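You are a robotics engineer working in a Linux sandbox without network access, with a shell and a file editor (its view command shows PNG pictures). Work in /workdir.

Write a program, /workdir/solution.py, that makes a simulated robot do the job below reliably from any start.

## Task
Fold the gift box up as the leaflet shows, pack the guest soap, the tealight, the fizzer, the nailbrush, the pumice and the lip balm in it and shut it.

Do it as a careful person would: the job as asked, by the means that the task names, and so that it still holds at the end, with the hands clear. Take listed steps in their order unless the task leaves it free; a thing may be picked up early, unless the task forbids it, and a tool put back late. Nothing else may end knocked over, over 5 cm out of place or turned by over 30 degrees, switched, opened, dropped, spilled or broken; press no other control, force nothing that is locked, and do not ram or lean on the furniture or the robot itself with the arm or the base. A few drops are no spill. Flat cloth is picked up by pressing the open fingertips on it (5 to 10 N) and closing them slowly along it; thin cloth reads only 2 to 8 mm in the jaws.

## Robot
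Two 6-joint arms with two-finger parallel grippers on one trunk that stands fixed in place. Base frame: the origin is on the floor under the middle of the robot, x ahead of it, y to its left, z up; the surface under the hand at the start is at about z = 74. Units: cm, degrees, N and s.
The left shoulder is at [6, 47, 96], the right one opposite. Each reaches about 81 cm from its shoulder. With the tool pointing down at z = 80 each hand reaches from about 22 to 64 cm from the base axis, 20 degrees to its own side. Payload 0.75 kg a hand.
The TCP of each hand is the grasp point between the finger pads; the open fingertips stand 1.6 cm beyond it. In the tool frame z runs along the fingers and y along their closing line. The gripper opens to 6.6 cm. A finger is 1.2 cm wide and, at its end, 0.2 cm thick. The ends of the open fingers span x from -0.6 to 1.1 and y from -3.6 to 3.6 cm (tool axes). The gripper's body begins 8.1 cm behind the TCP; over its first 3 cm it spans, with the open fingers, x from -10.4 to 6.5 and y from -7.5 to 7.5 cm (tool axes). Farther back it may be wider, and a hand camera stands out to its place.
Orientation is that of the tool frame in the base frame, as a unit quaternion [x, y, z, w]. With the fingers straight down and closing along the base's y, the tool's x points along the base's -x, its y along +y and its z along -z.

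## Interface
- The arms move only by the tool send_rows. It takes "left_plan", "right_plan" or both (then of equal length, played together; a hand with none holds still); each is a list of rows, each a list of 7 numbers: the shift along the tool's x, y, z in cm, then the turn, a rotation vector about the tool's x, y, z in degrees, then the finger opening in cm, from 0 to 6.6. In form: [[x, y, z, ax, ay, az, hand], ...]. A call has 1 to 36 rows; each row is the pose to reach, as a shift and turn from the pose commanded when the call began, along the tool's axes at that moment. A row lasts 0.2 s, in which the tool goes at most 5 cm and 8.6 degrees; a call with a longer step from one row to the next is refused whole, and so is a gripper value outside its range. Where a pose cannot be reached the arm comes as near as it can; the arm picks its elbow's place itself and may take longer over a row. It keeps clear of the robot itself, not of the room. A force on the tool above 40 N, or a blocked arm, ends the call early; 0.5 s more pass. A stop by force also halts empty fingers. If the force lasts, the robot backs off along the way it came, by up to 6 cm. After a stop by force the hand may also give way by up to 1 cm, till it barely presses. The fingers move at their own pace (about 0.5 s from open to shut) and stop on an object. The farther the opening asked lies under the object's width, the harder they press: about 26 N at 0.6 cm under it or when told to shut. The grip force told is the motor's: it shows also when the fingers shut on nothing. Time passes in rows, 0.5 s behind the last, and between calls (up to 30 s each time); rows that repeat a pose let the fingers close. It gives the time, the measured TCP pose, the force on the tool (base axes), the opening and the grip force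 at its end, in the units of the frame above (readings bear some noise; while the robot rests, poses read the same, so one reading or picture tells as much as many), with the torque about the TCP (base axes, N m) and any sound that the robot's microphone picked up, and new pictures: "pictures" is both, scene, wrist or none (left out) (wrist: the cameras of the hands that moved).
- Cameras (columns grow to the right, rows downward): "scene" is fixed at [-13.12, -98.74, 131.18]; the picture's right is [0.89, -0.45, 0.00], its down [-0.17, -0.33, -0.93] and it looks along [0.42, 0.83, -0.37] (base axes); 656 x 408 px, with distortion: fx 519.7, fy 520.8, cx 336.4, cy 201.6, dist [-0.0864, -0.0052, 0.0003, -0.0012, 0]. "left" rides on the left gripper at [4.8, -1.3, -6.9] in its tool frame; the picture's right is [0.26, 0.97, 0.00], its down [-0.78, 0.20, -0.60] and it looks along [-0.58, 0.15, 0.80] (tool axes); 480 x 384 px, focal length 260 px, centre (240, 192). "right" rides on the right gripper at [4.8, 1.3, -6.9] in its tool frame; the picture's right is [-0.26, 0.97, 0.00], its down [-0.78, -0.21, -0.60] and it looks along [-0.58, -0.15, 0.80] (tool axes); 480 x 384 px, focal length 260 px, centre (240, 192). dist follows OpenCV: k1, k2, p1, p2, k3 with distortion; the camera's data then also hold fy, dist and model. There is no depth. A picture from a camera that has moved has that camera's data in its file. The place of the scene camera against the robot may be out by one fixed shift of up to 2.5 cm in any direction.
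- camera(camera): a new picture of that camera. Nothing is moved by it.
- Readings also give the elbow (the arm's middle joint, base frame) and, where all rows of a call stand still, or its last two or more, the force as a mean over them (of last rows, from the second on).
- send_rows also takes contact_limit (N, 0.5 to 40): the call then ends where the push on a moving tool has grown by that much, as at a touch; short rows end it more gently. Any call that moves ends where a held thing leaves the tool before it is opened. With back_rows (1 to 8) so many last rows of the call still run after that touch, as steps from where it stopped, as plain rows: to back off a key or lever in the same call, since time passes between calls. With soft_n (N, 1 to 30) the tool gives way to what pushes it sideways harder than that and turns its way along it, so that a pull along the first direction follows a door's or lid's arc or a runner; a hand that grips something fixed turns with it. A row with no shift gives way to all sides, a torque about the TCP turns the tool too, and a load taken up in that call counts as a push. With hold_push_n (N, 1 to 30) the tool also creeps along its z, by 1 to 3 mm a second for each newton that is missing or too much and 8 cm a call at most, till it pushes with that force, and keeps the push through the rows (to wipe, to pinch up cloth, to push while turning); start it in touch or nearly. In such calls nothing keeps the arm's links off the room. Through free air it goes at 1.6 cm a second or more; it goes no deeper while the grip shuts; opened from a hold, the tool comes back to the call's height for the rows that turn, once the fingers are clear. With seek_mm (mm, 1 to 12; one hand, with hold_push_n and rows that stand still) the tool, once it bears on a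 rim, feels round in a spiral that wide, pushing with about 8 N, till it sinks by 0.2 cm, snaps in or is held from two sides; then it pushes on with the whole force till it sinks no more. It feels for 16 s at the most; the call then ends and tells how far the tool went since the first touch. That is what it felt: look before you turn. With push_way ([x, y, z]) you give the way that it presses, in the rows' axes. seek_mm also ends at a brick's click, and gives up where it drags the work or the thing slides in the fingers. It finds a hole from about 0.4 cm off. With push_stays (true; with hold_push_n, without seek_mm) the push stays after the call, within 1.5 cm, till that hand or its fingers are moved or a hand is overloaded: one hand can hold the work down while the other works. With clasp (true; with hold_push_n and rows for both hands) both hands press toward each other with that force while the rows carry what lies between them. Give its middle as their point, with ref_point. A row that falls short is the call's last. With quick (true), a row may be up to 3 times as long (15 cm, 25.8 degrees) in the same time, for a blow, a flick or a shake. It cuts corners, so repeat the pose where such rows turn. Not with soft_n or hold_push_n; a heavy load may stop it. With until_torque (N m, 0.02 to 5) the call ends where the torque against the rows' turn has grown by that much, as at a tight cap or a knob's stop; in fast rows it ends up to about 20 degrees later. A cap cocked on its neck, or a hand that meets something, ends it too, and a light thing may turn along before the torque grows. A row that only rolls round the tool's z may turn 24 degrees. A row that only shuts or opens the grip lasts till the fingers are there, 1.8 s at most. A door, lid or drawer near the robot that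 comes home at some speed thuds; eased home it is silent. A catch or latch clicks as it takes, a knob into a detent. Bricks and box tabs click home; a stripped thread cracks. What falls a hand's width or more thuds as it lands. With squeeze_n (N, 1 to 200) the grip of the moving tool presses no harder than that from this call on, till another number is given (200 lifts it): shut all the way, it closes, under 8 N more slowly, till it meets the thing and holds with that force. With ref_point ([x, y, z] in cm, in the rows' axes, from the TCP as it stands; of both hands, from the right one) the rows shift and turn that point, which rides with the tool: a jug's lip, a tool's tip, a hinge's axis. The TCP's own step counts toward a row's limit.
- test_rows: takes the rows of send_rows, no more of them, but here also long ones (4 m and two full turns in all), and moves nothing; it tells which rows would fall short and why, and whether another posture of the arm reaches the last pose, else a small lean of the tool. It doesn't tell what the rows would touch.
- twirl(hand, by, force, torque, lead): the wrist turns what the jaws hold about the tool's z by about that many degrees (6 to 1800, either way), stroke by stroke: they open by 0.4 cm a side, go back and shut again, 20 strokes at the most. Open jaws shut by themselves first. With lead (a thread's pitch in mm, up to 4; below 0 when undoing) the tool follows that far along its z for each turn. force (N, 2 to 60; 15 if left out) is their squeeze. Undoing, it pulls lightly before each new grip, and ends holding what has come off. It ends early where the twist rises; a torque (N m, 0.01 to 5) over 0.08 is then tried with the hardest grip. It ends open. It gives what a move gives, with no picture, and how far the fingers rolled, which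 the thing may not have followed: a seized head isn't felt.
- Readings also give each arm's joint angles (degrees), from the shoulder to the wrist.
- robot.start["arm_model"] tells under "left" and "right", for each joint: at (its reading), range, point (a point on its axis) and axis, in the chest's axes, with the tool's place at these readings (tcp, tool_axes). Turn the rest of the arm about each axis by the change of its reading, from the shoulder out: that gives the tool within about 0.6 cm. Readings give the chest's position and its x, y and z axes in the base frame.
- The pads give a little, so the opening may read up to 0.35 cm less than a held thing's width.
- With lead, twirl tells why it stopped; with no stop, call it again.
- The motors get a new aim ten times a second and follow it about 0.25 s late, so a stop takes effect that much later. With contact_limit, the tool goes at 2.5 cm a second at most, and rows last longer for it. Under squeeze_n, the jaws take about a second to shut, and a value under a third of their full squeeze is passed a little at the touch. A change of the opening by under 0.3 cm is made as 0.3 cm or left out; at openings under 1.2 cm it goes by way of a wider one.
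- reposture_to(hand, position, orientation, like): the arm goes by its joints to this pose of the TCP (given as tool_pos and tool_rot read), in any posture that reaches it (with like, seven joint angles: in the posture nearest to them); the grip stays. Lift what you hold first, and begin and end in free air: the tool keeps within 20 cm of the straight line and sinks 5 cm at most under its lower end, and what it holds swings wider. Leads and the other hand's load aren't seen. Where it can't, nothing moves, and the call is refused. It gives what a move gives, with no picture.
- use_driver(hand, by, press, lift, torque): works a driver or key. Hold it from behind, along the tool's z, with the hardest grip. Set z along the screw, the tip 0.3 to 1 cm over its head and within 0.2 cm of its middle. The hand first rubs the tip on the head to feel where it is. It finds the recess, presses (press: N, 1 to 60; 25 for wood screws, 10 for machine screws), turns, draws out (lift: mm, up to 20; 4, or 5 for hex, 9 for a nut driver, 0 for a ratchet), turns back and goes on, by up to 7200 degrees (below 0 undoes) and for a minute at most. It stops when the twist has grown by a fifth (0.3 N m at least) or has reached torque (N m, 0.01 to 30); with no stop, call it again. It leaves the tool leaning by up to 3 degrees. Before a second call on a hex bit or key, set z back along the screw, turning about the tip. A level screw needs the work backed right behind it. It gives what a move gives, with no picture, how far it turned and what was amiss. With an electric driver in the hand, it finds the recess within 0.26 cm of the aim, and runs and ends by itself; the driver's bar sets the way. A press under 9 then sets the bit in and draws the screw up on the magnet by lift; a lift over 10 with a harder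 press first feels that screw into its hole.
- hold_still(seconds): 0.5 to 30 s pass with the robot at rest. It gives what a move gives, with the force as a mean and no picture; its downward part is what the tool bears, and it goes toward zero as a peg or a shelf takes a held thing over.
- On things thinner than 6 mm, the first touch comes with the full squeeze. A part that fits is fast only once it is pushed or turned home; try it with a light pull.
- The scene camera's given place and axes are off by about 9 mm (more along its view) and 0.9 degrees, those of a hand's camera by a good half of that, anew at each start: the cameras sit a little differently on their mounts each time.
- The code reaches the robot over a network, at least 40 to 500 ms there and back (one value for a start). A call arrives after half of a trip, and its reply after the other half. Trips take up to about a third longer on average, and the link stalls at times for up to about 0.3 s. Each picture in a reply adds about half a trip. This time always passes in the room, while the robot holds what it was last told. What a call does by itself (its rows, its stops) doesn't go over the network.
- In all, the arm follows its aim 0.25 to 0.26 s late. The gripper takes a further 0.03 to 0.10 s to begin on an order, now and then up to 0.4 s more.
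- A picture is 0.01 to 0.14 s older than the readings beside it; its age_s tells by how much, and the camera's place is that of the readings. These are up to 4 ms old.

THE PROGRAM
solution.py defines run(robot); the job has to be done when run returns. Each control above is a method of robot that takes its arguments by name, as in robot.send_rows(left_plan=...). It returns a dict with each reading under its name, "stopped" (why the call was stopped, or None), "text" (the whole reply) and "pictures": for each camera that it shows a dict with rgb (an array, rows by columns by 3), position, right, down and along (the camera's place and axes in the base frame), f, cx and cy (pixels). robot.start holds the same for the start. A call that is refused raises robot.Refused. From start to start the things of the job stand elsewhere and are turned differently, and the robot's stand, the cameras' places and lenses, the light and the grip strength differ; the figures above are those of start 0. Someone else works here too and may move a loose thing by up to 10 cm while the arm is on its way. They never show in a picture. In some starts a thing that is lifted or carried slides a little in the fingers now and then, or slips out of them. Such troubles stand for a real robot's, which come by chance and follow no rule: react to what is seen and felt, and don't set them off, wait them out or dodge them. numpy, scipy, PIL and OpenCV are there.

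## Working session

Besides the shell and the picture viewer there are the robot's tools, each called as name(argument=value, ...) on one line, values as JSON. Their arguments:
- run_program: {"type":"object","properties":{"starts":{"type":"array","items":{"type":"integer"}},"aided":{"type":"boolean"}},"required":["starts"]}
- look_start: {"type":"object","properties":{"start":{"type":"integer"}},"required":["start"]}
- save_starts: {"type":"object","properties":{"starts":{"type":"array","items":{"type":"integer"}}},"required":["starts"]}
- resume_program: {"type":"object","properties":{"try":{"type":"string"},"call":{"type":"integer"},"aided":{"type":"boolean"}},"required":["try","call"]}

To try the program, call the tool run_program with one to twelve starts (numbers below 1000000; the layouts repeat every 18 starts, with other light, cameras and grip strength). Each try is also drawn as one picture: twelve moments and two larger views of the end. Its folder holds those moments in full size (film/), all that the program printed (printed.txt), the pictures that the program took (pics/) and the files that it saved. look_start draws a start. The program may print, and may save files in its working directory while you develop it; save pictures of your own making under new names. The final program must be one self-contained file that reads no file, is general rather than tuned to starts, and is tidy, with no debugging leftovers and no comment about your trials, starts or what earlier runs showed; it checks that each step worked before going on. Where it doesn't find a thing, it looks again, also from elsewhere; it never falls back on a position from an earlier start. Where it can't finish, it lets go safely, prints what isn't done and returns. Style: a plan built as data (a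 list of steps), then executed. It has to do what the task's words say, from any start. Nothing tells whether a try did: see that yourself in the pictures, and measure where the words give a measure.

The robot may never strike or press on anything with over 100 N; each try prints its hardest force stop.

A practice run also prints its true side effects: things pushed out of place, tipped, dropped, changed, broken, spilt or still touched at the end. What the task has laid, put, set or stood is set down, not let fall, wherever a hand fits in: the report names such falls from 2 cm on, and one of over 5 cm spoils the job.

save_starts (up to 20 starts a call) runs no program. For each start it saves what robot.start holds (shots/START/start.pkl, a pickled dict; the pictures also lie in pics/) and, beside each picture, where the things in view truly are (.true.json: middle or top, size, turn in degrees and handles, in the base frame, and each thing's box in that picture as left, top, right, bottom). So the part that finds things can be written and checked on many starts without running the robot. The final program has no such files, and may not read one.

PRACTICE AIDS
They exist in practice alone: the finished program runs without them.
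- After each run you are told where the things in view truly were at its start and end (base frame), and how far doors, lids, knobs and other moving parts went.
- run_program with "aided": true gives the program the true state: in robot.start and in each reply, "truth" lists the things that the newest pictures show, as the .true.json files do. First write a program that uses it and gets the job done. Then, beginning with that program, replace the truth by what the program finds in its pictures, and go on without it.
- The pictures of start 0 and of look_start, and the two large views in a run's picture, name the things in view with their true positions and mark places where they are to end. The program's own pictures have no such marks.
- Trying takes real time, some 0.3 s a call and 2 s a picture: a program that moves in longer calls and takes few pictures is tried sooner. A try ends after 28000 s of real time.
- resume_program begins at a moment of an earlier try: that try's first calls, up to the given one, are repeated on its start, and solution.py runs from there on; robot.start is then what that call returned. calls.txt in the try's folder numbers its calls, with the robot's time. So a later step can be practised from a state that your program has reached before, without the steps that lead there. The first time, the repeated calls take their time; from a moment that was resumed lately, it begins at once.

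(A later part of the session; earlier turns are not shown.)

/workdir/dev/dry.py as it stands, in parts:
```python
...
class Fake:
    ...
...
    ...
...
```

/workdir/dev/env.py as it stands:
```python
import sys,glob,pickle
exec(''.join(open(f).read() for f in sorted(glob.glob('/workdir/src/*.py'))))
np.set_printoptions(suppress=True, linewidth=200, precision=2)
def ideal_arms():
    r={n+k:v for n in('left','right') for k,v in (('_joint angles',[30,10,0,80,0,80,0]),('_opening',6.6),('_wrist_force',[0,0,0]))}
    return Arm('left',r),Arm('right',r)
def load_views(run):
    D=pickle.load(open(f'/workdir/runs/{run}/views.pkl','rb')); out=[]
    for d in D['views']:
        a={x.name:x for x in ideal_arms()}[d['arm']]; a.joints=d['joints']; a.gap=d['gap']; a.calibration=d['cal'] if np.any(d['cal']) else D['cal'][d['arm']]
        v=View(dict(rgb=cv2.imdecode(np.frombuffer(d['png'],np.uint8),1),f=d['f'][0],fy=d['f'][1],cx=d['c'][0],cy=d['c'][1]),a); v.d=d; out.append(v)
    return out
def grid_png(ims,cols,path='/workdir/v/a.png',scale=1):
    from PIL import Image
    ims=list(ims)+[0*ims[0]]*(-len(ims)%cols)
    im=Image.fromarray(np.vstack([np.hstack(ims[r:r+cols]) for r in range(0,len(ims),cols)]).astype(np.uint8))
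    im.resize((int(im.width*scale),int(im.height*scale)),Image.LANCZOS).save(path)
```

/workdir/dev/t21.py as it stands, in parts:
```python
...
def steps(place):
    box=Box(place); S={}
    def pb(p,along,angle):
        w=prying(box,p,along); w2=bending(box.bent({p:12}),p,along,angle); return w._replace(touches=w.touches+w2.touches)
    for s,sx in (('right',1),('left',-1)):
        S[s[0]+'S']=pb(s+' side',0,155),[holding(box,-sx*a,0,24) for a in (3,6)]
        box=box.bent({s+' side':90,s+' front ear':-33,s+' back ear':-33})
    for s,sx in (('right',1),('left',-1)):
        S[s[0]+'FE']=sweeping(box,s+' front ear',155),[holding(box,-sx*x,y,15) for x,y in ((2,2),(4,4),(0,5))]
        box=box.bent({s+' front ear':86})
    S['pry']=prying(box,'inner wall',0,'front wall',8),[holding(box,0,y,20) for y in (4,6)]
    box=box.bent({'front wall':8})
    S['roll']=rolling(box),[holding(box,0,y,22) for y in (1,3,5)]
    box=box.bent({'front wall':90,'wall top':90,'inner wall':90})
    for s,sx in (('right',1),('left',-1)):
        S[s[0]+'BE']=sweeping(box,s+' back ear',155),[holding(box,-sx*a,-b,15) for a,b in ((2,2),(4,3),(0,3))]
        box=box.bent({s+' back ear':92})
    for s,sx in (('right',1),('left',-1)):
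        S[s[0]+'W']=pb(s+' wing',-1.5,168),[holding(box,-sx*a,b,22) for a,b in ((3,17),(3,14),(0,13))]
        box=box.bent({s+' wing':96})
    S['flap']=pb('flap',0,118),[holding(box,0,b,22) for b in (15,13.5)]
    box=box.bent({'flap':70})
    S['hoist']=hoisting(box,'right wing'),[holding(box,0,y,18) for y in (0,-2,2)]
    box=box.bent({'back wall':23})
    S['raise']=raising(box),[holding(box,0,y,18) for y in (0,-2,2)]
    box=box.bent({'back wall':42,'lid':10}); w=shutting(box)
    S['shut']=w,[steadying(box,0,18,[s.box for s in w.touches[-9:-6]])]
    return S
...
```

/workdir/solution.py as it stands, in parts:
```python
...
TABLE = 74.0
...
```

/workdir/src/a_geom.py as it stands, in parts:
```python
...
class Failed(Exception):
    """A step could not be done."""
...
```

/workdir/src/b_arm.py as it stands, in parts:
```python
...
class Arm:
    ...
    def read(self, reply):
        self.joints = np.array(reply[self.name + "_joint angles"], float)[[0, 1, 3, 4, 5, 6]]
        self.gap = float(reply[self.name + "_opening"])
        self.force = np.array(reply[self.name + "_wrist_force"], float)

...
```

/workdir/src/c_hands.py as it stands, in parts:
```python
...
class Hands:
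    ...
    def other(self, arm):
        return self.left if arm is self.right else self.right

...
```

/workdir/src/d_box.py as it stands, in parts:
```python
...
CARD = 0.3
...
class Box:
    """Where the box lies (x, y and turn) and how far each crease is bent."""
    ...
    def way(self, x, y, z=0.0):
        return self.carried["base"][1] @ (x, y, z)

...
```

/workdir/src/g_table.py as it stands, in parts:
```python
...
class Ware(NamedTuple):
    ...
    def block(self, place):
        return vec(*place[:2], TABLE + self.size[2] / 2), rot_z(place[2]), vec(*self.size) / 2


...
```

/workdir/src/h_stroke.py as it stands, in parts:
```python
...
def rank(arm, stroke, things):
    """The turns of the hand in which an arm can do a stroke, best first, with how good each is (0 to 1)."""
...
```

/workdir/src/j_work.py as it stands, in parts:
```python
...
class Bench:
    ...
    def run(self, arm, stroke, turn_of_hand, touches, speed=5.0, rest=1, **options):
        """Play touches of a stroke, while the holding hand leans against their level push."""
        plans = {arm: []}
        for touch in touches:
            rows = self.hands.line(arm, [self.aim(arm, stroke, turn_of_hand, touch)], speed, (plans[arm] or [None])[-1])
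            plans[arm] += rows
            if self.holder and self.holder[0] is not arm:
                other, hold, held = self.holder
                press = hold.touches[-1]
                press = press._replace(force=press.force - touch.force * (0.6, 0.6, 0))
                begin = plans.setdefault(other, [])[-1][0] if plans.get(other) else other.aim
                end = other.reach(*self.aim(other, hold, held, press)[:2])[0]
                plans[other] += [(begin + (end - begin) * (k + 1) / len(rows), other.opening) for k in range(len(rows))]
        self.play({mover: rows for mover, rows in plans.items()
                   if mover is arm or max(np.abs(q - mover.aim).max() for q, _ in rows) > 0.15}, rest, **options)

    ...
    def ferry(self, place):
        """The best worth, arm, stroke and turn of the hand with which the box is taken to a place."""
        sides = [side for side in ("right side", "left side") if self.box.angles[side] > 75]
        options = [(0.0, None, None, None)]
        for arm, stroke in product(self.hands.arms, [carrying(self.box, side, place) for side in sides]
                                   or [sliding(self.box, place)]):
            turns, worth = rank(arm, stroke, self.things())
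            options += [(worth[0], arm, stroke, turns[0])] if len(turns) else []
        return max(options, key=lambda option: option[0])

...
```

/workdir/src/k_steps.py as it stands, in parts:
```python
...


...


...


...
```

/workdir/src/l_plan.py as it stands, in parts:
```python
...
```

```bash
sub('src/a_geom.py','from itertools','from functools import cache\nfrom itertools')
sub('src/a_geom.py','from typing import NamedTuple','from typing import Callable, NamedTuple')
sub('src/g_survey.py','''Gives the blank's place."""
    start''','''Gives its place and the views."""
    start''')
s=open('src/g_survey.py').read(); a=s.index("    print('survey'")
open('src/g_survey.py','w').write(s[:a]+'''    if len(traced) < 6 or np.median(misses) > 1.5:
        raise Failed("the flat box is not made out")
    for view in views:
        view.camera = view.arm.camera(view.joints)
    return place, views
''')
E
cat > src/k_steps.py <<'E'


# ---------------------------------------------------------------- the steps

def chart_table(bench):
    """Calibrate on the flat box, then find the table's edge, the leaflet and the things to pack."""
    place, views = survey(bench.hands)
    bench.box = Box(place)
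    for arm in bench.hands.arms:
        bench.park(arm)
    for arm in bench.hands.arms:
        views += bench.scout(arm, table_side(arm, 24), 3, (36, 44, 52))
        bench.park(arm)
    chart = Chart(views, 0, bench.edge)
    bench.edge = min(chart.near_edge(), place[0] - 8)
    bench.leaflet = chart.leaflet(bench.edge)
    bench.wares = find_wares(views, WARES, bench.edge, bench.blocks())
    for name in WARES:
        if name not in bench.wares:
            search(bench, name)


def table_side(arm, edge):
    return np.array([(x, -arm.sign * y, TABLE) for x in np.arange(edge, 77, 4) for y in range(10, 55, 4)])


def side_of(panel):
    return 1 if panel.startswith("right") else -1 if panel.startswith("left") else 0


def overhang(bench, box, panel, along):
    """Whether a flat panel's edge hangs over that of the table; None where the two are too close to tell."""
    ends = [box.on(panel, PANELS[panel].length + away, along)[0] - bench.edge for away in (0, 1.3)]
    return True if max(ends) < -1.2 else False if min(ends) > 1 else None


def pry(bench, arm, turn_of_hand, panel, along, hinge, push):
    """Lift a flat panel by its edge till its crease keeps it off the table."""
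    for aside, harder in ((0, 0), (0, 0), (0.7, 2), (-0.7, 0), (0, 3), (0.7, -2)):
        hanging = bool(overhang(bench, bench.box, panel, along))
        stroke = prying(bench.box, panel, along + aside, hinge, push + harder, hanging)
        touches = stroke.touches
        bench.run(arm, stroke, turn_of_hand, touches[1:3])
        if not hanging:
            bench.depth[arm] += np.clip(bench.miss(arm, stroke, touches[2])[2], -0.8, 0.8)
        bench.run(arm, stroke, turn_of_hand, touches[3:7])
        at_edge = bench.miss(arm, stroke, touches[6])
        bench.run(arm, stroke, turn_of_hand, touches[7:13], 1.2)
        slipped = (bench.miss(arm, stroke, touches[12]) - at_edge) @ stroke.facing > 1.5
        bench.run(arm, stroke, turn_of_hand, touches[13:] + touches[:1], 8, 2, pictures="wrist")
        bench.expect({hinge: bench.box.angles[hinge] + (0 if slipped else 9)}, 8)
        if slipped and bench.glance(arm) and bench.box.angles[hinge] < 3:
            continue
        bench.look(hinge)
        if lifted(bench.box, panel):
            return
        bench.enter(arm, stroke, turn_of_hand)
    raise Failed("the %s stays flat" % hinge)


def lifted(box, panel):
    return box.on(panel, PANELS[panel].length, 0, -CARD / 2)[2] > TABLE + 0.5


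def fold_up(bench, panel, along, holds, bend, least, station):
    """Pry a panel up and bend it so far over that it springs back to at least an angle."""
    if bench.box.angles[panel] >= least:
        return
    if bench.box.angles[panel] > 60:
        bend = min(bend + 10, 170)

    def make(box):
        stroke, hanging = bending(box.bent({panel: max(box.angles[panel], 12)}), panel, along, bend), overhang(
            bench, box, panel, along)
        if not lifted(box, panel):
            first = prying(box, panel, along, panel, 10, hanging)
            stroke = None if hanging is None else first._replace(touches=first.touches + stroke.touches)
        return stroke, [holding(box, -side_of(panel) * x, y, 23) for x, y in holds]

    arm, turn_of_hand = bench.prepare(make, station)
    if not lifted(bench.box, panel):
        pry(bench, arm, turn_of_hand, panel, along, panel, 10)
    for _ in range(3):
        stroke = bending(bench.box, panel, along, bend)
        bench.enter(arm, stroke, turn_of_hand)
        bench.expect({panel: 0.6 * (bend - 13)}, 90)
        bench.run(arm, stroke, turn_of_hand, stroke.touches[1:-10])
        bench.expect({ear: -20 for ear in family(panel)[1:]}, 45)
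        bench.drive(arm, stroke, turn_of_hand, stroke.touches[-10:-5])
        bench.run(arm, stroke, turn_of_hand, stroke.touches[-5:])
        bench.look(panel)
        if bench.box.angles[panel] >= least or not lifted(bench.box, panel):
            break
        if bench.box.angles[panel] > least - 25:
            bend = min(bend + (least + 4 - bench.box.angles[panel]) / 0.6, 172)
    if bench.box.angles[panel] < least - 3:
        raise Failed("the %s springs back too far" % panel)


def turn_in(bench, ear, station):
    """Sweep an ear in so far that it springs back to about square."""
    end = np.sign(PANELS[ear].crease[1])
    side, bend = PANELS[ear].parent, 155
    if bench.doubts[ear] > 5:
        bench.look(ear)
    if bench.box.angles[ear] >= 78:
        return
    arm, turn_of_hand = bench.prepare(lambda box: (sweeping(box, ear, bend), [
        holding(box, -side_of(ear) * x, -end * y, 15) for x, y in ((2, 2), (4, 3.5), (0, 4))]), station)
    for _ in range(3):
        stroke = sweeping(bench.box, ear, bend)
        bench.enter(arm, stroke, turn_of_hand)
        bench.expect({ear: 50}, 100)
        bench.expect({side: bench.box.angles[side]}, 6)
        bench.run(arm, stroke, turn_of_hand, stroke.touches[1:10], 8, 3)
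        bench.run(arm, stroke, turn_of_hand, stroke.touches[10:], 7)
        bench.expect({ear: 88}, 100)
        bench.look(ear)
        if bench.box.angles[ear] >= 78:
            return
        bend = min(bend + 8, 170)
    raise Failed("the %s springs back too far" % ear)


def front_locked(box):
    return box.angles["front wall"] > 82 and box.angles["wall top"] + box.angles["inner wall"] > 168


def lock_front(bench, station):
    """Raise the front wall, roll its inner half over the ears and click its tabs into the base."""
    if front_locked(bench.box):
        return
    if not lifted(bench.box, "inner wall"):
        arm, turn_of_hand = bench.prepare(lambda box: (prying(box, "inner wall", 0, "front wall", 8, False),
                                                       [holding(box, 0, y, 20) for y in (4, 6)]), station)
        pry(bench, arm, turn_of_hand, "inner wall", 0, "front wall", 8)
    arm, turn_of_hand = bench.prepare(lambda box: (rolling(box), [holding(box, 0, y, 22) for y in (1, 3, 5)]), station)
    stroke, touches = rolling(bench.box), locking(bench.box)

    def run(part, speed=3, rest=1, **options):
        """The wall comes and goes between the fingers, which the robot takes for a thing that was lost."""
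        try:
            bench.run(arm, stroke, turn_of_hand, part, speed, rest, **options)
        except Failed as trouble:
            if "left the tool" not in str(trouble):
                raise
            bench.run(arm, stroke, turn_of_hand, part[-1:], speed, rest, **options)
        return "click" in bench.hands.reply["text"]

    bench.expect({"front wall": 60, "wall top": 60, "inner wall": 60}, 70)
    run(stroke.touches[1:7])
    for touch in stroke.touches[7:]:
        run([touch])
    run(touches[:1], rest=3)
    run(touches[1:3], 5, 2)
    run(touches[3:4], rest=5, squeeze_n=10)
    clicked = any(run([touch], rest=2) for touch in touches[4:7])
    run(touches[7:9], 5, 2, squeeze_n=200)
    run(touches[9:11], 5, 3)
    if clicked:
        run(touches[11:13], rest=2)
        bench.expect({"front wall": 89, "wall top": 92, "inner wall": 87}, 5)
    run(touches[13:], 6)
    bench.look("front wall")
    if not front_locked(bench.box):
        raise Failed("the front wall is not locked")


def base_holds(box):
    return [holding(box, 0, y, 18) for y in (0, -2, 2)]


def raise_back(bench, wing, station):
    """Swing the lid up by a wing to start the back wall's crease, then push the back wall upright."""
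    if bench.box.angles["back wall"] < 15:
        arm, turn_of_hand = bench.prepare(lambda box: (hoisting(box, wing), base_holds(box)), station)
        stroke = hoisting(bench.box, wing)
        bench.expect({"back wall": 22}, 30)
        bench.expect({"lid": 0}, 8)
        for first, last, rest in ((1, 2, 1), (2, 3, 4), (3, 9, 1), (9, 11, 0), (11, 12, 3), (12, 13, 0)):
            bench.run(arm, stroke, turn_of_hand, stroke.touches[first:last], rest=rest)
        bench.look("back wall", "lid")
        if bench.box.angles["back wall"] < 15:
            raise Failed("the back wall stays flat")
    if bench.box.angles["back wall"] < 32:
        arm, turn_of_hand = bench.prepare(lambda box: (raising(box), base_holds(box)), station)
        stroke = raising(bench.box)
        bench.run(arm, stroke, turn_of_hand, stroke.touches[1:-4])
        bench.expect({"back wall": 42, "lid": 10}, 25)
        bench.run(arm, stroke, turn_of_hand, stroke.touches[-4:], 8)
        bench.look("back wall", "lid")
        if bench.box.angles["back wall"] < 32:
            raise Failed("the back wall sinks back")


def lid_shut(box):
    return box.angles["back wall"] > 80 and box.angles["back wall"] + box.angles["lid"] > 174


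def shutting_strokes(box):
    stroke = shutting(box)
    return stroke, [steadying(box, 0, 18, [touch.box for touch in stroke.touches[-9:-6]])]


def shut_lid(bench, station):
    """Push the lid over, tuck its flap in behind the front wall and press it down."""
    if lid_shut(bench.box):
        return
    arm, turn_of_hand = bench.prepare(shutting_strokes, station)
    stroke = shutting(bench.box)
    other, hold, held = bench.holder
    bench.run(arm, stroke, turn_of_hand, stroke.touches[1:-6], 4)
    crease = (arm.pose()[0] - bench.box.point(0, 7.3, 4.84)) @ rot_z(bench.box.place[2])
    bench.expect({"back wall": 90, "lid": 94.6 - heading((-crease[1], crease[2]))}, 3)
    other.steady, bench.holder = False, None
    bench.run(other, hold, held, [hold.touches[-3], tucking(bench.box)[0]], 6, 2, pictures="wrist")
    bench.glance(other)
    stroke, tuck = shutting(bench.box), tucking(bench.box)
    bench.run(other, hold, held, tuck[1:3], 4)
    for touch in tuck[3:-3]:
        bench.run(other, hold, held, [touch], 3)
    for touches in zip(stroke.touches[-6:-3], tuck[-3:]):
        ends = {mover: mover.reach(*bench.aim(mover, path, turned, touch)[:2])[0]
                for mover, path, turned, touch in zip((arm, other), (stroke, hold), (turn_of_hand, held), touches)}
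        bench.play({mover: [(mover.aim + (q - mover.aim) * share, 0) for share in (0.33, 0.67, 1)]
                    for mover, q in ends.items()}, 1)
    bench.run(other, hold, held, tuck[:1], 5)
    for touch in stroke.touches[-3:]:
        bench.run(arm, stroke, turn_of_hand, [touch], 3)
    bench.expect({"back wall": 88, "lid": 93, "flap": 86}, 6)
    bench.park(other)
    bench.look("lid")
    if not lid_shut(bench.box):
        raise Failed("the lid does not stay shut")


# ---------------------------------------------------------------- packing

GRIP = 10


def sight_ware(bench, views, name):
    """Note where views show a thing, and any other that is not packed yet. Says whether they show it."""
    names = [other for other in WARES if other not in bench.packed]
    found = find_wares(views, names, bench.edge, bench.box.blocks() + [bench.leaflet])
    bench.wares |= {other: place for other, place in found.items() if other == name or other not in bench.wares
                    or np.hypot(*(place - bench.wares[other])[:2]) < 12}
    return name in found


def search(bench, name):
    """Look for a thing round where it last lay, then all over the table. Says whether it was found."""
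    areas = [(arm, table_side(arm, bench.edge + 2), 4, (30, 38, 46)) for arm in bench.hands.arms]
    if name in bench.wares:
        last = vec(*bench.wares[name][:2], TABLE)
        areas.sort(key=lambda area: area[0].sign * last[1])
        areas.insert(0, (areas[0][0], last + np.array(list(product((-8, 0, 8), (-8, 0, 8), (0,)))), 2, (28, 35, 42)))
    for arm, *area in areas:
        bench.park(bench.hands.other(arm))
        if any(sight_ware(bench, [view], name) for view in bench.scout(arm, *area)):
            return True
    return False


def slot_place(box, slot):
    return vec(*box.point(*slot[:2])[:2], box.place[2] + slot[2])


def lean_of(turns):
    """How far hands lean about their closing line, toward their camera's side or away from it."""
    return np.round(np.degrees(np.arcsin(turns[..., 0][..., 2])))


def transfer(bench, box, name, target, floor, packed):
    """The best worth, arm and turns of its hand to take a thing from the table and put it at a target."""
    ware, best = WARES[name], (0.0, None, None, None)
    inside = [WARES[other].block(slot_place(box, slot)) for other, slot in packed.items()]
    for arm in bench.hands.arms:
        takes, taking = rank(arm, pick_stroke(bench, box, name), bench.things(name))
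        if len(takes):
            puts, putting = rank(arm, put_stroke(box, ware, target, floor), bench.things(name) + inside)
            worth = (np.minimum(taking[:, None], putting) + 0.1 * (taking[:, None] + putting)
                     - 0.003 * np.abs(lean_of(puts))) * (lean_of(takes)[:, None] == lean_of(puts))
            if worth.size and worth.max() > best[0]:
                i, k = np.unravel_index(worth.argmax(), worth.shape)
                best = worth.max(), arm, takes[i], puts[k]
    return best


def pick_stroke(bench, box, name):
    ware = WARES[name]
    return handling(box, ware, bench.wares[name], TABLE, min(ware.size[1] + 2.4, WIDE_OPEN))


def put_stroke(box, ware, target, floor):
    return handling(box, ware, target, floor, ware.size[1] + 0.5)


def carry_ware(bench, name, target, floor):
    """Take a thing from the table and set it down at a target."""
    ware = WARES[name]
    for _ in range(4):
        _, arm, take, put = transfer(bench, bench.box, name, target, floor, bench.packed)
        if arm is None:
            raise Failed("no way is found to move the %s" % name)
        stroke, planned = pick_stroke(bench, bench.box, name), bench.wares[name]
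        bench.park(bench.hands.other(arm))
        bench.enter(arm, stroke, take, picture=True)
        if not sight_ware(bench, [bench.hands.view(arm)], name) and not search(bench, name):
            raise Failed("the %s is not found" % name)
        twist = wrap(2 * (bench.wares[name] - planned)[2]) / 2
        if np.hypot(*(bench.wares[name] - planned)[:2]) < 1.5 and abs(twist) < 15:
            break
    else:
        raise Failed("the %s does not lie still" % name)
    stroke, take = pick_stroke(bench, bench.box, name), rot_z(twist) @ take
    above, near, down = stroke.touches
    bench.enter(arm, stroke, take)
    bench.run(arm, stroke, take, [near, down], 7, 2)
    bench.run(arm, stroke, take, [down._replace(opening=0.01)], rest=7, squeeze_n=GRIP)
    if abs(arm.gap - ware.size[1]) > 0.6:
        raise Failed("the %s is not in the fingers" % name)
    bench.run(arm, stroke, take, [above._replace(opening=0.01)], 10, 0)
    stroke = put_stroke(bench.box, ware, target, floor)
    above, near, down = stroke.touches
    bench.travel(arm, arm.reach(*stroke.pose(above, put))[0], 0.01, 1.5)
    bench.run(arm, stroke, put, [touch._replace(opening=0.01) for touch in (near, down._replace(force=-1.5 * UP))], 6, 2)
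    if abs(arm.gap - ware.size[1]) > 0.6:
        raise Failed("the %s has slipped out" % name)
    bench.run(arm, stroke, put, [down], rest=3)
    bench.run(arm, stroke, put, [near, above], 8, 0, squeeze_n=200)
    bench.run(arm, stroke, put, [above._replace(opening=WIDE_OPEN)], rest=3, pictures="wrist")
    return arm


def pack(bench, name, slot):
    """Lay a thing in its place in the box."""
    if name not in bench.wares and not search(bench, name):
        raise Failed("the %s is not found" % name)
    arm = carry_ware(bench, name, slot_place(bench.box, slot), TABLE + CARD)
    del bench.wares[name]
    bench.packed[name] = slot
    bench.glance(arm)


def make_room(bench, station):
    """Bring the box to where it can be packed and shut."""
    bench.settle(lambda box: cast(bench.hands.arms, *shutting_strokes(box), bench.things())[0], station)
    bench.look()
E
cat > src/l_plan.py <<'E'


# ---------------------------------------------------------------- the plan

class Step(NamedTuple):
    what: str
    action: Callable
    arguments: tuple = ()


MIDDLE = 40, 0, 180
SLOTS = {"guest soap": (-4.6, 3.0, 90), "tealight": (5.5, -2.4, 0), "fizzer": (1.1, -2.4, 0),
         "nailbrush": (0.0, 3.0, 90), "pumice": (4.7, 3.0, 90), "lip balm": (-4.3, -3.0, 0)}


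def make_plan(box):
    """The steps of the job. Each fold names the place of the box at which the arms reach it best."""
    near, far = ("right", "left") if cos(box.place[2]) < 0 else ("left", "right")
    side_holds, wing_holds, flap_holds = ((3, 0), (6, 0)), ((3, 17), (3, 14), (0, 13)), ((0, 15), (0, 13.5))
    return [
        Step("fold up the near side", fold_up, (near + " side", 0, side_holds, 155, 85, (42, 0, 180))),
        Step("fold up the far side", fold_up, (far + " side", 0, side_holds, 155, 85, (37, 0, 180))),
        *(Step("turn in the %s front ear" % side, turn_in, (side + " front ear", MIDDLE)) for side in (far, near)),
        Step("roll the front wall over and lock it", lock_front, (MIDDLE,)),
        *(Step("turn in the %s back ear" % side, turn_in, (side + " back ear", MIDDLE)) for side in (far, near)),
        Step("fold the far wing of the lid", fold_up, (far + " wing", -0.8, wing_holds, 168, 89, (40, 8, 170))),
        Step("fold the flap of the lid", fold_up, ("flap", 0, flap_holds, 118, 58, (40, 8, 175))),
        Step("fold the near wing of the lid", fold_up, (near + " wing", -0.8, wing_holds, 168, 89, (40, 10, 188))),
        Step("raise the back wall", raise_back, (near + " wing", MIDDLE)),
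        Step("bring the box between the hands", make_room, (MIDDLE,)),
        *(Step("pack the " + name, pack, (name, slot)) for name, slot in SLOTS.items()),
        Step("shut the lid", shut_lid, (MIDDLE,))]


def attempt(bench, step, tries=4):
    """Do a step; after a trouble get the hands clear, look again and go on from what is seen."""
    for count in range(tries):
        try:
            if count and bench.box:
                bench.look(*(name for name, doubt in bench.doubts.items() if doubt > 5))
            step.action(bench, *step.arguments)
            return True
        except (Failed, bench.hands.robot.Refused) as trouble:
            print("Trying to %s: %s." % (step.what, trouble))
            bench.recover()
    return False


def finish(bench):
    bench.let_go()
    for arm in bench.hands.arms:
        bench.park(arm)


def run(robot):
    bench = Bench(Hands(robot))
    if not attempt(bench, Step("find the box and the things", chart_table)):
        print("Nothing is done: the box was not found.")
        return
    plan = make_plan(bench.box)
    while plan and attempt(bench, plan[0]):
        plan.pop(0)
    attempt(bench, Step("take the hands clear", finish), 1)
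    print("Not done: %s." % "; ".join(step.what for step in plan) if plan else "The box is folded, packed and shut.")
E
cat > dev/dry.py <<'E'
# dry run of the plan on an ideal robot with the true layouts; perception is replaced by expectation
import os
os.environ['OMP_NUM_THREADS']=os.environ['OPENBLAS_NUM_THREADS']='1'
exec(open('/workdir/dev/env.py').read())
import io,contextlib,traceback,time
from multiprocessing import Pool
LAY=pickle.load(open('/workdir/dev/layouts.pkl','rb')); TAB=pickle.load(open('/workdir/dev/tables.pkl','rb'))
class Fake:
    class Refused(Exception): pass
    def __init__(s): s.hands=None; s.rows=0; s.pics=0; s.start=s.reply(); s.item=0
    def reply(s,**k):
        r={'stopped':None,'text':'heard: click','time':s.rows*0.2,'pictures':{}}
        for i,n in enumerate(('left','right')):
            a=s.hands.arms[i] if s.hands else None
            r[n+'_joint angles']=np.insert(a.aim if a else vec(30,10,80,0,80,0),2,0); r[n+'_opening']=max(a.opening,s.item) if a else 6.6; r[n+'_wrist_force']=[0,0,0]
        return r
    def send_rows(s,**k):
        s.rows+=len(k.get('left_plan') or k['right_plan'])+4
        return s.reply()
    def __getattr__(s,k): return s.reply
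def one(k):
    t0=time.time(); f=Fake(); hands=Hands(f); f.hands=hands; b=Bench(hands); T=LAY[k]; g=T['gift box']; out=[]
    b.box=Box((*g['centre'][:2],g['yaw'])); b.edge,b.leaflet=TAB[k]
    b.wares={n:vec(*T[n]['centre'][:2],0 if WARES[n].round else T[n]['yaw']) if n in T else vec(50,-42,10) for n in WARES}
    def view(arm): f.pics+=1
    hands.view=view
    def glance(arm,search=False):
        f.pics+=1; a=b.box.angles; new={}
        for n,d in b.doubts.items():
            if d>0 and a[n]>60: new[n]=70 if n=='flap' and a[n]<80 else max(a[n],96) if 'wing' in n else max(a[n],89)
            if d>0 and 0<a[n]<12 and n not in('lid',): new[n]=12 if n!='front wall' else 8
            if n=='flap' and d>50: new[n]=70
        b.box=b.box.bent(new); b.doubts={n:min(d,2.0) for n,d in b.doubts.items()}; return True
    b.glance=glance
    b.miss=lambda *a:np.zeros(3)
    globals()['sight_ware']=lambda *a:True
    sh=b.shift
    def shift(p): out.append('->(%.0f,%.0f,%.0f)'%(p[0],p[1],p[2]%360)); sh(p)
    b.shift=shift
    st=b.settle
    def settle(w,l): st(w,l); out.append('%.2f'%w(b.box))
    b.settle=settle
    buf=io.StringIO()
    try:
        with contextlib.redirect_stdout(buf):
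            for s in make_plan(b.box):
                n=s.arguments[0]; out.append('|'+(''.join(w[0] for w in n.split()) if isinstance(n,str) else s.what.split()[0]))
                f.item=WARES[n].size[1] if s.action is pack else 0
                if s.action is pack:
                    r=transfer(b,b.box,n,slot_place(b.box,s.arguments[1]),TABLE+CARD,b.packed); out.append('%.2f'%r[0])
                if not attempt(b,s,1):
                    out.append('FAIL '+buf.getvalue().strip().split(': ',1)[-1][-70:]); buf.truncate(0); buf.seek(0)
                    if s.action is not pack: break
    except Exception: out.append(traceback.format_exc()[-600:])
    return '%d (%.0f,%.0f,%.0f) e%.0f %s  T%.0f P%d cpu%.0f'%(k,*g['centre'][:2],g['yaw']%360,b.edge,' '.join(out).replace(' |','|'),f.rows*0.2,f.pics,time.time()-t0)
if __name__=='__main__':
    with Pool(2) as p:
        for r in p.imap(one,[int(a) for a in sys.argv[1:]] or range(18)): print(r,flush=True)
E
python dev/dry.py 2 4
```

```text
2 (44,-5,172) e25 |rs 0.32 Traceback (most recent call last):
  File "/workdir/dev/dry.py", line 51, in one
    if not attempt(b,s,1):
           ~~~~~~~^^^^^^^
  File "<string>", line 2134, in attempt
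  File "<string>", line 1826, in fold_up
  File "<string>", line 1787, in pry
  File "<string>", line 1615, in run
KeyError: <__main__.Arm object at 0x7ff59cc5e490>
  T12 P1 cpu1
4 (49,-5,186) e36 |rs ->(43,-2,186) 0.33 Traceback (most recent call last):
  File "/workdir/dev/dry.py", line 51, in one
    if not attempt(b,s,1):
           ~~~~~~~^^^^^^^
  File "<string>", line 2134, in attempt
  File "<string>", line 1826, in fold_up
  File "<string>", line 1787, in pry
  File "<string>", line 1615, in run
KeyError: <__main__.Arm object at 0x7ff59cc5e710>
  T32 P2 cpu3
```

```bash
cd /workdir; wc -l src/*.py; python - <<'E'
def sub(f,a,b):
    s=open(f).read(); assert a in s,(f,a); open(f,'w').write(s.replace(a,b,1))
sub('src/j_work.py','begin = plans.setdefault(other, [])[-1][0] if plans.get(other) else other.aim','begin = plans[other][-1][0] if plans.setdefault(other, []) else other.aim')
E
python dev/dry.py 2 4
```

```text
    97 src/a_geom.py
   131 src/b_arm.py
   122 src/c_hands.py
   159 src/d_box.py
   139 src/e_view.py
   134 src/f_track.py
   159 src/g_survey.py
   166 src/g_table.py
   101 src/h_stroke.py
   232 src/i_folds.py
   304 src/j_work.py
   349 src/k_steps.py
    64 src/l_plan.py
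  2157 total
2 (44,-5,172) e25 |rs 0.32|ls ->(36,0,170) 0.34|lfe 0.51|rfe 0.81|roll 0.90 0.57|lbe 0.75|rbe ->(40,0,180) 0.67|lw ->(40,8,170) 0.49|f 0.48|rw ->(37,8,190) 0.26|rw 0.80 0.92|bring 0.67|gs 0.69|t 0.94|f 0.87|n 0.31|p 0.48|lb 0.23|shut 0.67  T803 P51 cpu27
4 (49,-5,186) e36 |rs ->(43,-2,186) 0.33|ls ->(43,2,210) 0.41|lfe 0.58|rfe ->(43,0,190) 0.58|roll 0.70 0.36|lbe ->(43,0,180) 0.36|rbe 0.54|lw ->(43,5,170) 0.42|f 0.28|rw ->(43,15,180) 0.31|rw ->(43,2,180) 0.66 0.65|bring 0.70|gs 0.00 FAIL no way is found to move the guest soap.|t 0.07|f 0.60|n 0.34|p 0.46|lb 0.24|shut 0.70  T844 P52 cpu39
```

```bash
cd /workdir; timeout 560 python dev/dry.py 0 1 3 5 6 7 8 9 10 11 12 13 14 15 16 17 | sed 's/no way is found to move the//g'
```

```text
0 (42,11,179) e26 |rs ->(43,5,179) 0.34|ls ->(37,8,190) 0.42|lfe 0.58|rfe ->(40,5,180) 0.52|roll 0.63 0.46|lbe 0.37|rbe 0.74|lw 0.27|f 0.29|rw ->(38,10,200) 0.35|rw 0.65 0.78|bring 0.46|gs 0.66|t 0.99|f 0.88|n 0.00 FAIL  nailbrush.|p 0.00 FAIL  pumice.|lb 0.00 FAIL  lip balm.|shut 0.46  T725 P45 cpu25
1 (50,-15,14) e25 |ls ->(43,-8,14) 0.36|rs ->(38,-8,350) 0.39|rfe 0.55|lfe ->(40,-8,0) 0.42|roll 0.56 0.40|rbe 0.27|lbe 0.67|rw 0.26|f 0.37|lw ->(40,-10,0) 0.34|lw 0.40 0.87|bring 0.49|gs 0.29|t 0.00 FAIL  tealight.|f 0.06|n 0.87|p 0.68|lb 0.90|shut 0.49  T791 P49 cpu13
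3 (43,5,164) e27 |rs ->(44,0,164) 0.42|ls ->(37,2,160) 0.38|lfe ->(40,0,180) 0.50|rfe 0.67|roll 0.81 0.45|lbe 0.52|rbe 0.67|lw ->(40,8,170) 0.49|f 0.48|rw ->(40,15,190) 0.36|rw ->(40,0,180) 0.63 0.64|bring 0.89|gs 0.14|t 0.66|f 0.60|n 0.51|p 0.66|lb 0.50|shut 0.89  T837 P53 cpu20
5 (36,1,194) e22 |rs ->(42,0,194) 0.35|ls ->(37,0,200) 0.38|lfe 0.74|rfe ->(40,0,180) 0.67|roll 0.81 0.45|lbe 0.52|rbe 0.67|lw ->(40,8,170) 0.49|f 0.48|rw ->(40,10,180) 0.34|rw 0.40 0.87|bring 0.49|gs 0.66|t 0.96|f 0.86|n 0.02|p 0.34|lb 0.00 FAIL  lip balm.|shut 0.49  T791 P50 cpu15
6 (44,-3,159) e22 |rs 0.43|ls 0.27|lfe ->(38,2,180) 0.55|rfe 0.62|roll 0.76 0.54|lbe 0.49|rbe 0.73|lw 0.26|f ->(40,8,180) 0.37|rw 0.25|rw 0.48 0.88|bring 0.62|gs 0.51|t 0.82|f 0.88|n 0.28|p 0.30|lb 0.02|shut 0.62  T772 P49 cpu10
7 (43,-10,191) e23 |rs 0.26|ls ->(38,-5,210) 0.33|lfe 0.33|rfe ->(42,-5,190) 0.58|roll 0.81 ->(42,-2,180) 0.37|lbe 0.53|rbe 0.56|lw ->(40,8,170) 0.49|f 0.48|rw ->(42,15,190) 0.40|rw ->(40,0,180) 0.63 0.64|bring 0.89|gs 0.10|t 0.66|f 0.58|n 0.61|p 0.65|lb 0.47|shut 0.89  T844 P53 cpu20
8 (38,6,166) e23 |rs ->(42,2,166) 0.34|ls ->(36,0,190) 0.34|lfe 0.76|rfe ->(40,0,180) 0.67|roll 0.81 0.45|lbe 0.52|rbe 0.67|lw ->(40,8,170) 0.49|f 0.48|rw ->(40,10,180) 0.34|rw 0.40 0.87|bring 0.49|gs 0.63|t 0.96|f 0.88|n 0.05|p 0.32|lb 0.00 FAIL  lip balm.|shut 0.49  T797 P50 cpu15
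9 (44,-4,3) e23 |ls 0.34|rs ->(37,-5,350) 0.39|rfe 0.69|lfe ->(42,0,0) 0.62|roll 0.76 0.42|rbe 0.45|lbe 0.61|rw ->(43,-10,10) 0.44|f 0.47|lw ->(40,-10,0) 0.34|lw 0.40 0.87|bring 0.49|gs 0.00 FAIL  guest soap.|t 0.00 FAIL  tealight.|f 0.00 FAIL  fizzer.|n 0.91|p 0.65|lb 0.92|shut 0.49  T737 P45 cpu15
10 (34,-1,200) e25 |rs ->(42,0,200) 0.43|ls 0.27|lfe 0.69|rfe ->(40,0,180) 0.67|roll 0.81 ->(40,-2,180) 0.40|lbe 0.59|rbe 0.56|lw ->(40,8,170) 0.49|f 0.48|rw ->(40,10,180) 0.34|rw 0.40 0.87|bring 0.49|gs 0.66|t 0.96|f 0.88|n 0.00 FAIL  nailbrush.|p 0.33|lb 0.00 FAIL  lip balm.|shut 0.49  T766 P48 cpu14
11 (41,-0,206) e25 |rs 0.47|ls 0.36|lfe 0.63|rfe ->(42,0,190) 0.63|roll 0.75 0.38|lbe ->(40,8,180) 0.27|rbe 0.67|lw 0.27|f 0.37|rw 0.25|rw 0.48 0.88|bring 0.62|gs 0.51|t 0.82|f 0.88|n 0.28|p 0.38|lb 0.08|shut 0.62  T781 P49 cpu15
12 (44,1,27) e22 |ls 0.47|rs 0.30|rfe ->(40,-2,0) 0.59|lfe 0.61|roll 0.72 0.49|rbe 0.46|lbe 0.76|rw ->(40,-8,10) 0.49|f 0.48|lw ->(40,-10,0) 0.34|lw 0.40 0.87|bring 0.49|gs 0.29|t 0.00 FAIL  tealight.|f 0.05|n 0.91|p 0.66|lb 0.91|shut 0.49  T771 P48 cpu11
13 (48,3,160) e30 |rs 0.27|ls ->(37,-2,170) 0.35|lfe 0.33|rfe 0.83|roll 0.90 0.49|lbe 0.75|rbe ->(40,0,180) 0.67|lw ->(40,8,170) 0.49|f 0.48|rw ->(40,10,180) 0.34|rw 0.40 0.87|bring 0.49|gs 0.66|t 0.96|f 0.66|n 0.00 FAIL  nailbrush.|p 0.00 FAIL  pumice.|lb 0.00 FAIL  lip balm.|shut 0.49  T726 P45 cpu12
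14 (46,9,164) e31 |rs ->(43,0,164) 0.36|ls ->(38,0,160) 0.40|lfe ->(40,0,180) 0.50|rfe 0.67|roll 0.81 0.45|lbe 0.52|rbe 0.67|lw ->(40,8,170) 0.49|f 0.48|rw ->(40,10,180) 0.34|rw 0.40 0.87|bring 0.49|gs 0.65|t 0.66|f 0.88|n 0.00|p 0.00 FAIL  pumice.|lb 0.00 FAIL  lip balm.|shut 0.49  T774 P48 cpu14
15 (40,0,155) e22 |rs 0.42|ls 0.37|lfe ->(38,2,180) 0.55|rfe 0.62|roll 0.76 0.54|lbe 0.49|rbe 0.73|lw 0.26|f ->(40,8,180) 0.37|rw 0.25|rw 0.48 0.89|bring 0.62|gs 0.51|t 0.82|f 0.88|n 0.26|p 0.35|lb 0.08|shut 0.62  T775 P49 cpu10
16 (42,-7,215) e26 |rs 0.33|ls ->(36,0,190) 0.34|lfe 0.76|rfe ->(40,0,180) 0.67|roll 0.81 0.30|lbe 0.52|rbe 0.67|lw ->(40,8,170) 0.49|f 0.48|rw ->(37,8,200) 0.31|rw 0.92 0.92|bring 0.66|gs 0.68|t 0.92|f 0.88|n 0.14|p 0.02 FAIL the right hand finds no free way.|lb 0.20|shut 0.66  T783 P49 cpu29
17 (41,0,38) e23 |ls 0.54|rs 0.49|rfe ->(40,-5,10) 0.40|lfe 0.54|roll 0.64 0.49|rbe 0.50|lbe 0.36|rw 0.40|f 0.34|lw ->(40,-10,0) 0.34|lw 0.40 0.87|bring 0.49|gs 0.33|t 0.00 FAIL  tealight.|f 0.06|n 0.91|p 0.65|lb 0.91|shut 0.49  T756 P47 cpu11
```

```bash
cd /workdir; cat > /tmp/q3.py <<'E'
exec(open('/workdir/dev/env.py').read())
arms=ideal_arms()
A={'right side':87,'left side':87,'front wall':89,'wall top':92,'inner wall':87,'back wall':42,'lid':11,'flap':70,'right wing':96,'left wing':96}
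A|={s+e:90 for s in('right','left') for e in(' front ear',' back ear')}
for place in product((36,40,44),(-10,-5,0),(165,180,195)):
    box=Box(place,A); s=''
    for arm in arms[::-1]:
        packed={}; t=[]
        for n,slot in SLOTS.items():
            inside=[WARES[o].block(slot_place(box,sl)) for o,sl in packed.items()]
            T,w=rank(arm,put_stroke(box,WARES[n],slot_place(box,slot),TABLE+CARD),inside); L=np.abs(lean_of(T))
            t.append(''.join(str(min(9,int(10*w[L==l].max()))) if (L==l).any() else '.' for l in (0,10,20,30)))
            packed[n]=slot
        s+=' '+arm.name[0]+' '+' '.join(t)
    print(place,s)
E
python /tmp/q3.py
```

```text
(36, -10, 165)  r 863. 4899 5785 982. 872. 6875 l .... .233 .022 .... ..0. ..02
(36, -10, 180)  r 864. 4899 5785 996. 874. 5773 l .... .232 .032 .... .... ..11
(36, -10, 195)  r 764. 4898 5775 996. 876. 5773 l .... .132 .033 .... .... ..22
(36, -5, 165)  r 652. 4777 5675 792. 862. 3576 l .... 4533 1334 ..1. .24. .122
(36, -5, 180)  r 552. 4777 5675 793. 874. 2574 l .... 3333 1353 ..2. .13. .231
(36, -5, 195)  r 452. 4776 5675 783. 876. 2474 l ..1. 2232 1353 ..2. ..3. 0352
(36, 0, 165)  r 352. 2366 1455 572. 652. .245 l ..1. 4533 5575 134. 466. 1343
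(36, 0, 180)  r 342. 3566 1455 572. 652. .145 l .13. 4533 5555 035. 356. 3563
(36, 0, 195)  r 132. 4555 2565 462. 752. .145 l .24. 4533 5553 035. 046. 4673
(40, -10, 165)  r 752. 4888 5775 893. 872. 3675 l .... .133 ..12 .... .... ...0
(40, -10, 180)  r 652. 4887 5675 894. 876. 3673 l .... .032 ..12 .... .... ...1
(40, -10, 195)  r 552. 4876 5655 895. 876. 3675 l .... ..22 ..12 .... .... ..01
(40, -5, 165)  r 452. 4576 3555 682. 752. 0356 l .... 2343 .233 .... .02. ..12
(40, -5, 180)  r 352. 4576 3675 672. 863. .355 l .... 1343 .232 .... ..2. ..21
(40, -5, 195)  r 232. 4666 4675 562. 874. .356 l .... 0232 .243 ..0. ..1. .132
(40, 0, 165)  r 142. 0245 .245 352. 452. ..24 l .... 4543 3455 .12. 245. .223
(40, 0, 180)  r 022. 2344 .255 352. 552. ..24 l ..0. 4543 3454 .13. 045. 0342
(40, 0, 195)  r .02. 3543 0355 242. 552. ..24 l ..2. 4443 3453 .13. .25. 2462
(44, -10, 165)  r 452. 4676 4675 782. 862. 1466 l .... ..22 ...1 .... .... ....
(44, -10, 180)  r 352. 4676 4675 682. 874. 0364 l .... ..12 ...0 .... .... ....
(44, -10, 195)  r 342. 4676 4655 673. 876. 0356 l .... ..02 ...1 .... .... ...0
(44, -5, 165)  r 242. 2355 0355 462. 552. .035 l .... 0243 .022 .... ..0. ...1
(44, -5, 180)  r 132. 3555 1455 452. 652. .035 l .... .233 .032 .... ..0. ..01
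(44, -5, 195)  r .02. 4544 1453 342. 653. .035 l .... .132 .032 .... .... ..21
(44, 0, 165)  r .12. .133 ..33 132. 252. ..02 l .... 4543 0344 ..0. .23. ..22
(44, 0, 180)  r ..1. .233 .033 022. 352. ...2 l .... 3443 1333 ..1. .13. .122
(44, 0, 195)  r .... 1343 .145 .12. 352. ...2 l .... 2333 1353 ..2. .03. .242
```

```bash
cd /workdir; python - <<'E'
def sub(f,a,b):
    s=open(f).read(); assert a in s,(f,a); open(f,'w').write(s.replace(a,b,1))
s=open('src/k_steps.py').read(); a=s.index('def pack(')
s=s[:a]+'''def pack(bench, name, slot):
    """Lay a thing in its place in the box."""
    if name not in bench.wares and not search(bench, name):
        raise Failed("the %s is not found" % name)
    lid_side = bench.wares[name][1] * bench.box.way(0, 1)[1] > 0
    bench.settle(lambda box: transfer(bench, box, name, slot_place(box, slot), TABLE + CARD, bench.packed)[0],
                 (37, -7 if lid_side else 7, 180))
    arm = carry_ware(bench, name, slot_place(bench.box, slot), TABLE + CARD)
    del bench.wares[name]
    bench.packed[name] = slot
    bench.glance(arm)
'''
open('src/k_steps.py','w').write(s)
sub('src/l_plan.py','''        Step("bring the box between the hands", make_room, (MIDDLE,)),
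''','')
sub('dev/dry.py','''                if s.action is pack:
                    r=transfer(b,b.box,n,slot_place(b.box,s.arguments[1]),TABLE+CARD,b.packed); out.append('%.2f'%r[0])
''','''                if n=='guest soap' and not os.environ.get('ALL'): out[:]=[]
''')
E
timeout 580 python dev/dry.py | sed 's/no way is found to move the//g'
```

```text
0 (42,11,179) e26 0.66|t 0.99|f 0.88|n ->(37,-8,180) 0.85|p 0.00 FAIL  pumice.|lb ->(37,-5,180) 0.34|shut 0.95  T805 P50 cpu27
1 (50,-15,14) e25 0.29|t ->(37,8,0) 0.87|f ->(36,0,0) 0.69|n 0.62|p 0.40|lb 0.81|shut 0.97  T855 P52 cpu15
2 (44,-5,172) e25 0.69|t 0.94|f 0.87|n 0.31|p 0.48|lb ->(37,-8,180) 0.88|shut 0.87  T817 P51 cpu27
3 (43,5,164) e27 ->(37,8,180) 0.66|t 0.96|f 0.88|n 0.34|p 0.46|lb ->(37,-8,180) 0.80|shut 0.87  T876 P54 cpu20
4 (49,-5,186) e36 0.00 FAIL  guest soap.|t 0.07|f 0.60|n 0.34|p 0.46|lb ->(43,-2,180) 0.51|shut 0.89  T859 P52 cpu41
5 (36,1,194) e22 0.66|t 0.96|f 0.86|n ->(37,-8,180) 0.55|p 0.81|lb 0.80|shut 0.87  T829 P52 cpu15
6 (44,-3,159) e22 0.51|t 0.82|f 0.88|n 0.28|p 0.30|lb ->(37,-8,180) 0.83|shut 0.87  T789 P49 cpu10
7 (43,-10,191) e23 ->(37,2,190) 0.41|t 0.69|f 0.71|n 0.54|p 0.65|lb 0.44|shut 0.83  T854 P53 cpu20
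8 (38,6,166) e23 0.63|t 0.96|f 0.88|n ->(37,-5,180) 0.60|p 0.90|lb 0.79|shut 0.95  T830 P52 cpu15
9 (44,-4,3) e23 0.00 FAIL  guest soap.|t ->(38,0,0) 0.52|f 0.59|n 0.34|p ->(37,-8,0) 0.68|lb 0.90|shut 0.71  T828 P50 cpu17
10 (34,-1,200) e25 0.66|t 0.96|f 0.88|n ->(37,-8,180) 0.82|p 0.88|lb 0.88|shut 0.87  T828 P52 cpu15
11 (41,-0,206) e25 0.51|t 0.82|f 0.88|n 0.28|p 0.38|lb ->(37,-8,180) 0.51|shut 0.87  T805 P49 cpu17
12 (44,1,27) e22 0.29|t ->(37,8,0) 0.84|f 0.86|n ->(37,-8,0) 0.92|p 0.69|lb 0.91|shut 0.71  T836 P51 cpu13
13 (48,3,160) e30 0.66|t 0.96|f 0.66|n ->(37,-8,180) 0.46|p 0.00 FAIL  pumice.|lb 0.44|shut 0.87  T794 P49 cpu15
14 (46,9,164) e31 0.65|t 0.66|f 0.88|n ->(38,-5,180) 1.00|p 0.00 FAIL  pumice.|lb 0.72|shut 0.96  T809 P50 cpu17
15 (40,0,155) e22 0.51|t 0.82|f 0.88|n 0.26|p 0.35|lb ->(37,-8,180) 0.85|shut 0.87  T792 P49 cpu11
16 (42,-7,215) e26 0.68|t 0.92|f 0.88|n ->(37,-8,180) 1.04|p 0.03 FAIL the right hand finds no free way.|lb 0.88|shut 0.87  T794 P49 cpu31
17 (41,0,38) e23 0.33|t ->(38,0,0) 0.55|f 0.60|n 0.33|p ->(37,-8,0) 0.67|lb 0.91|shut 0.71  T812 P50 cpu12
```

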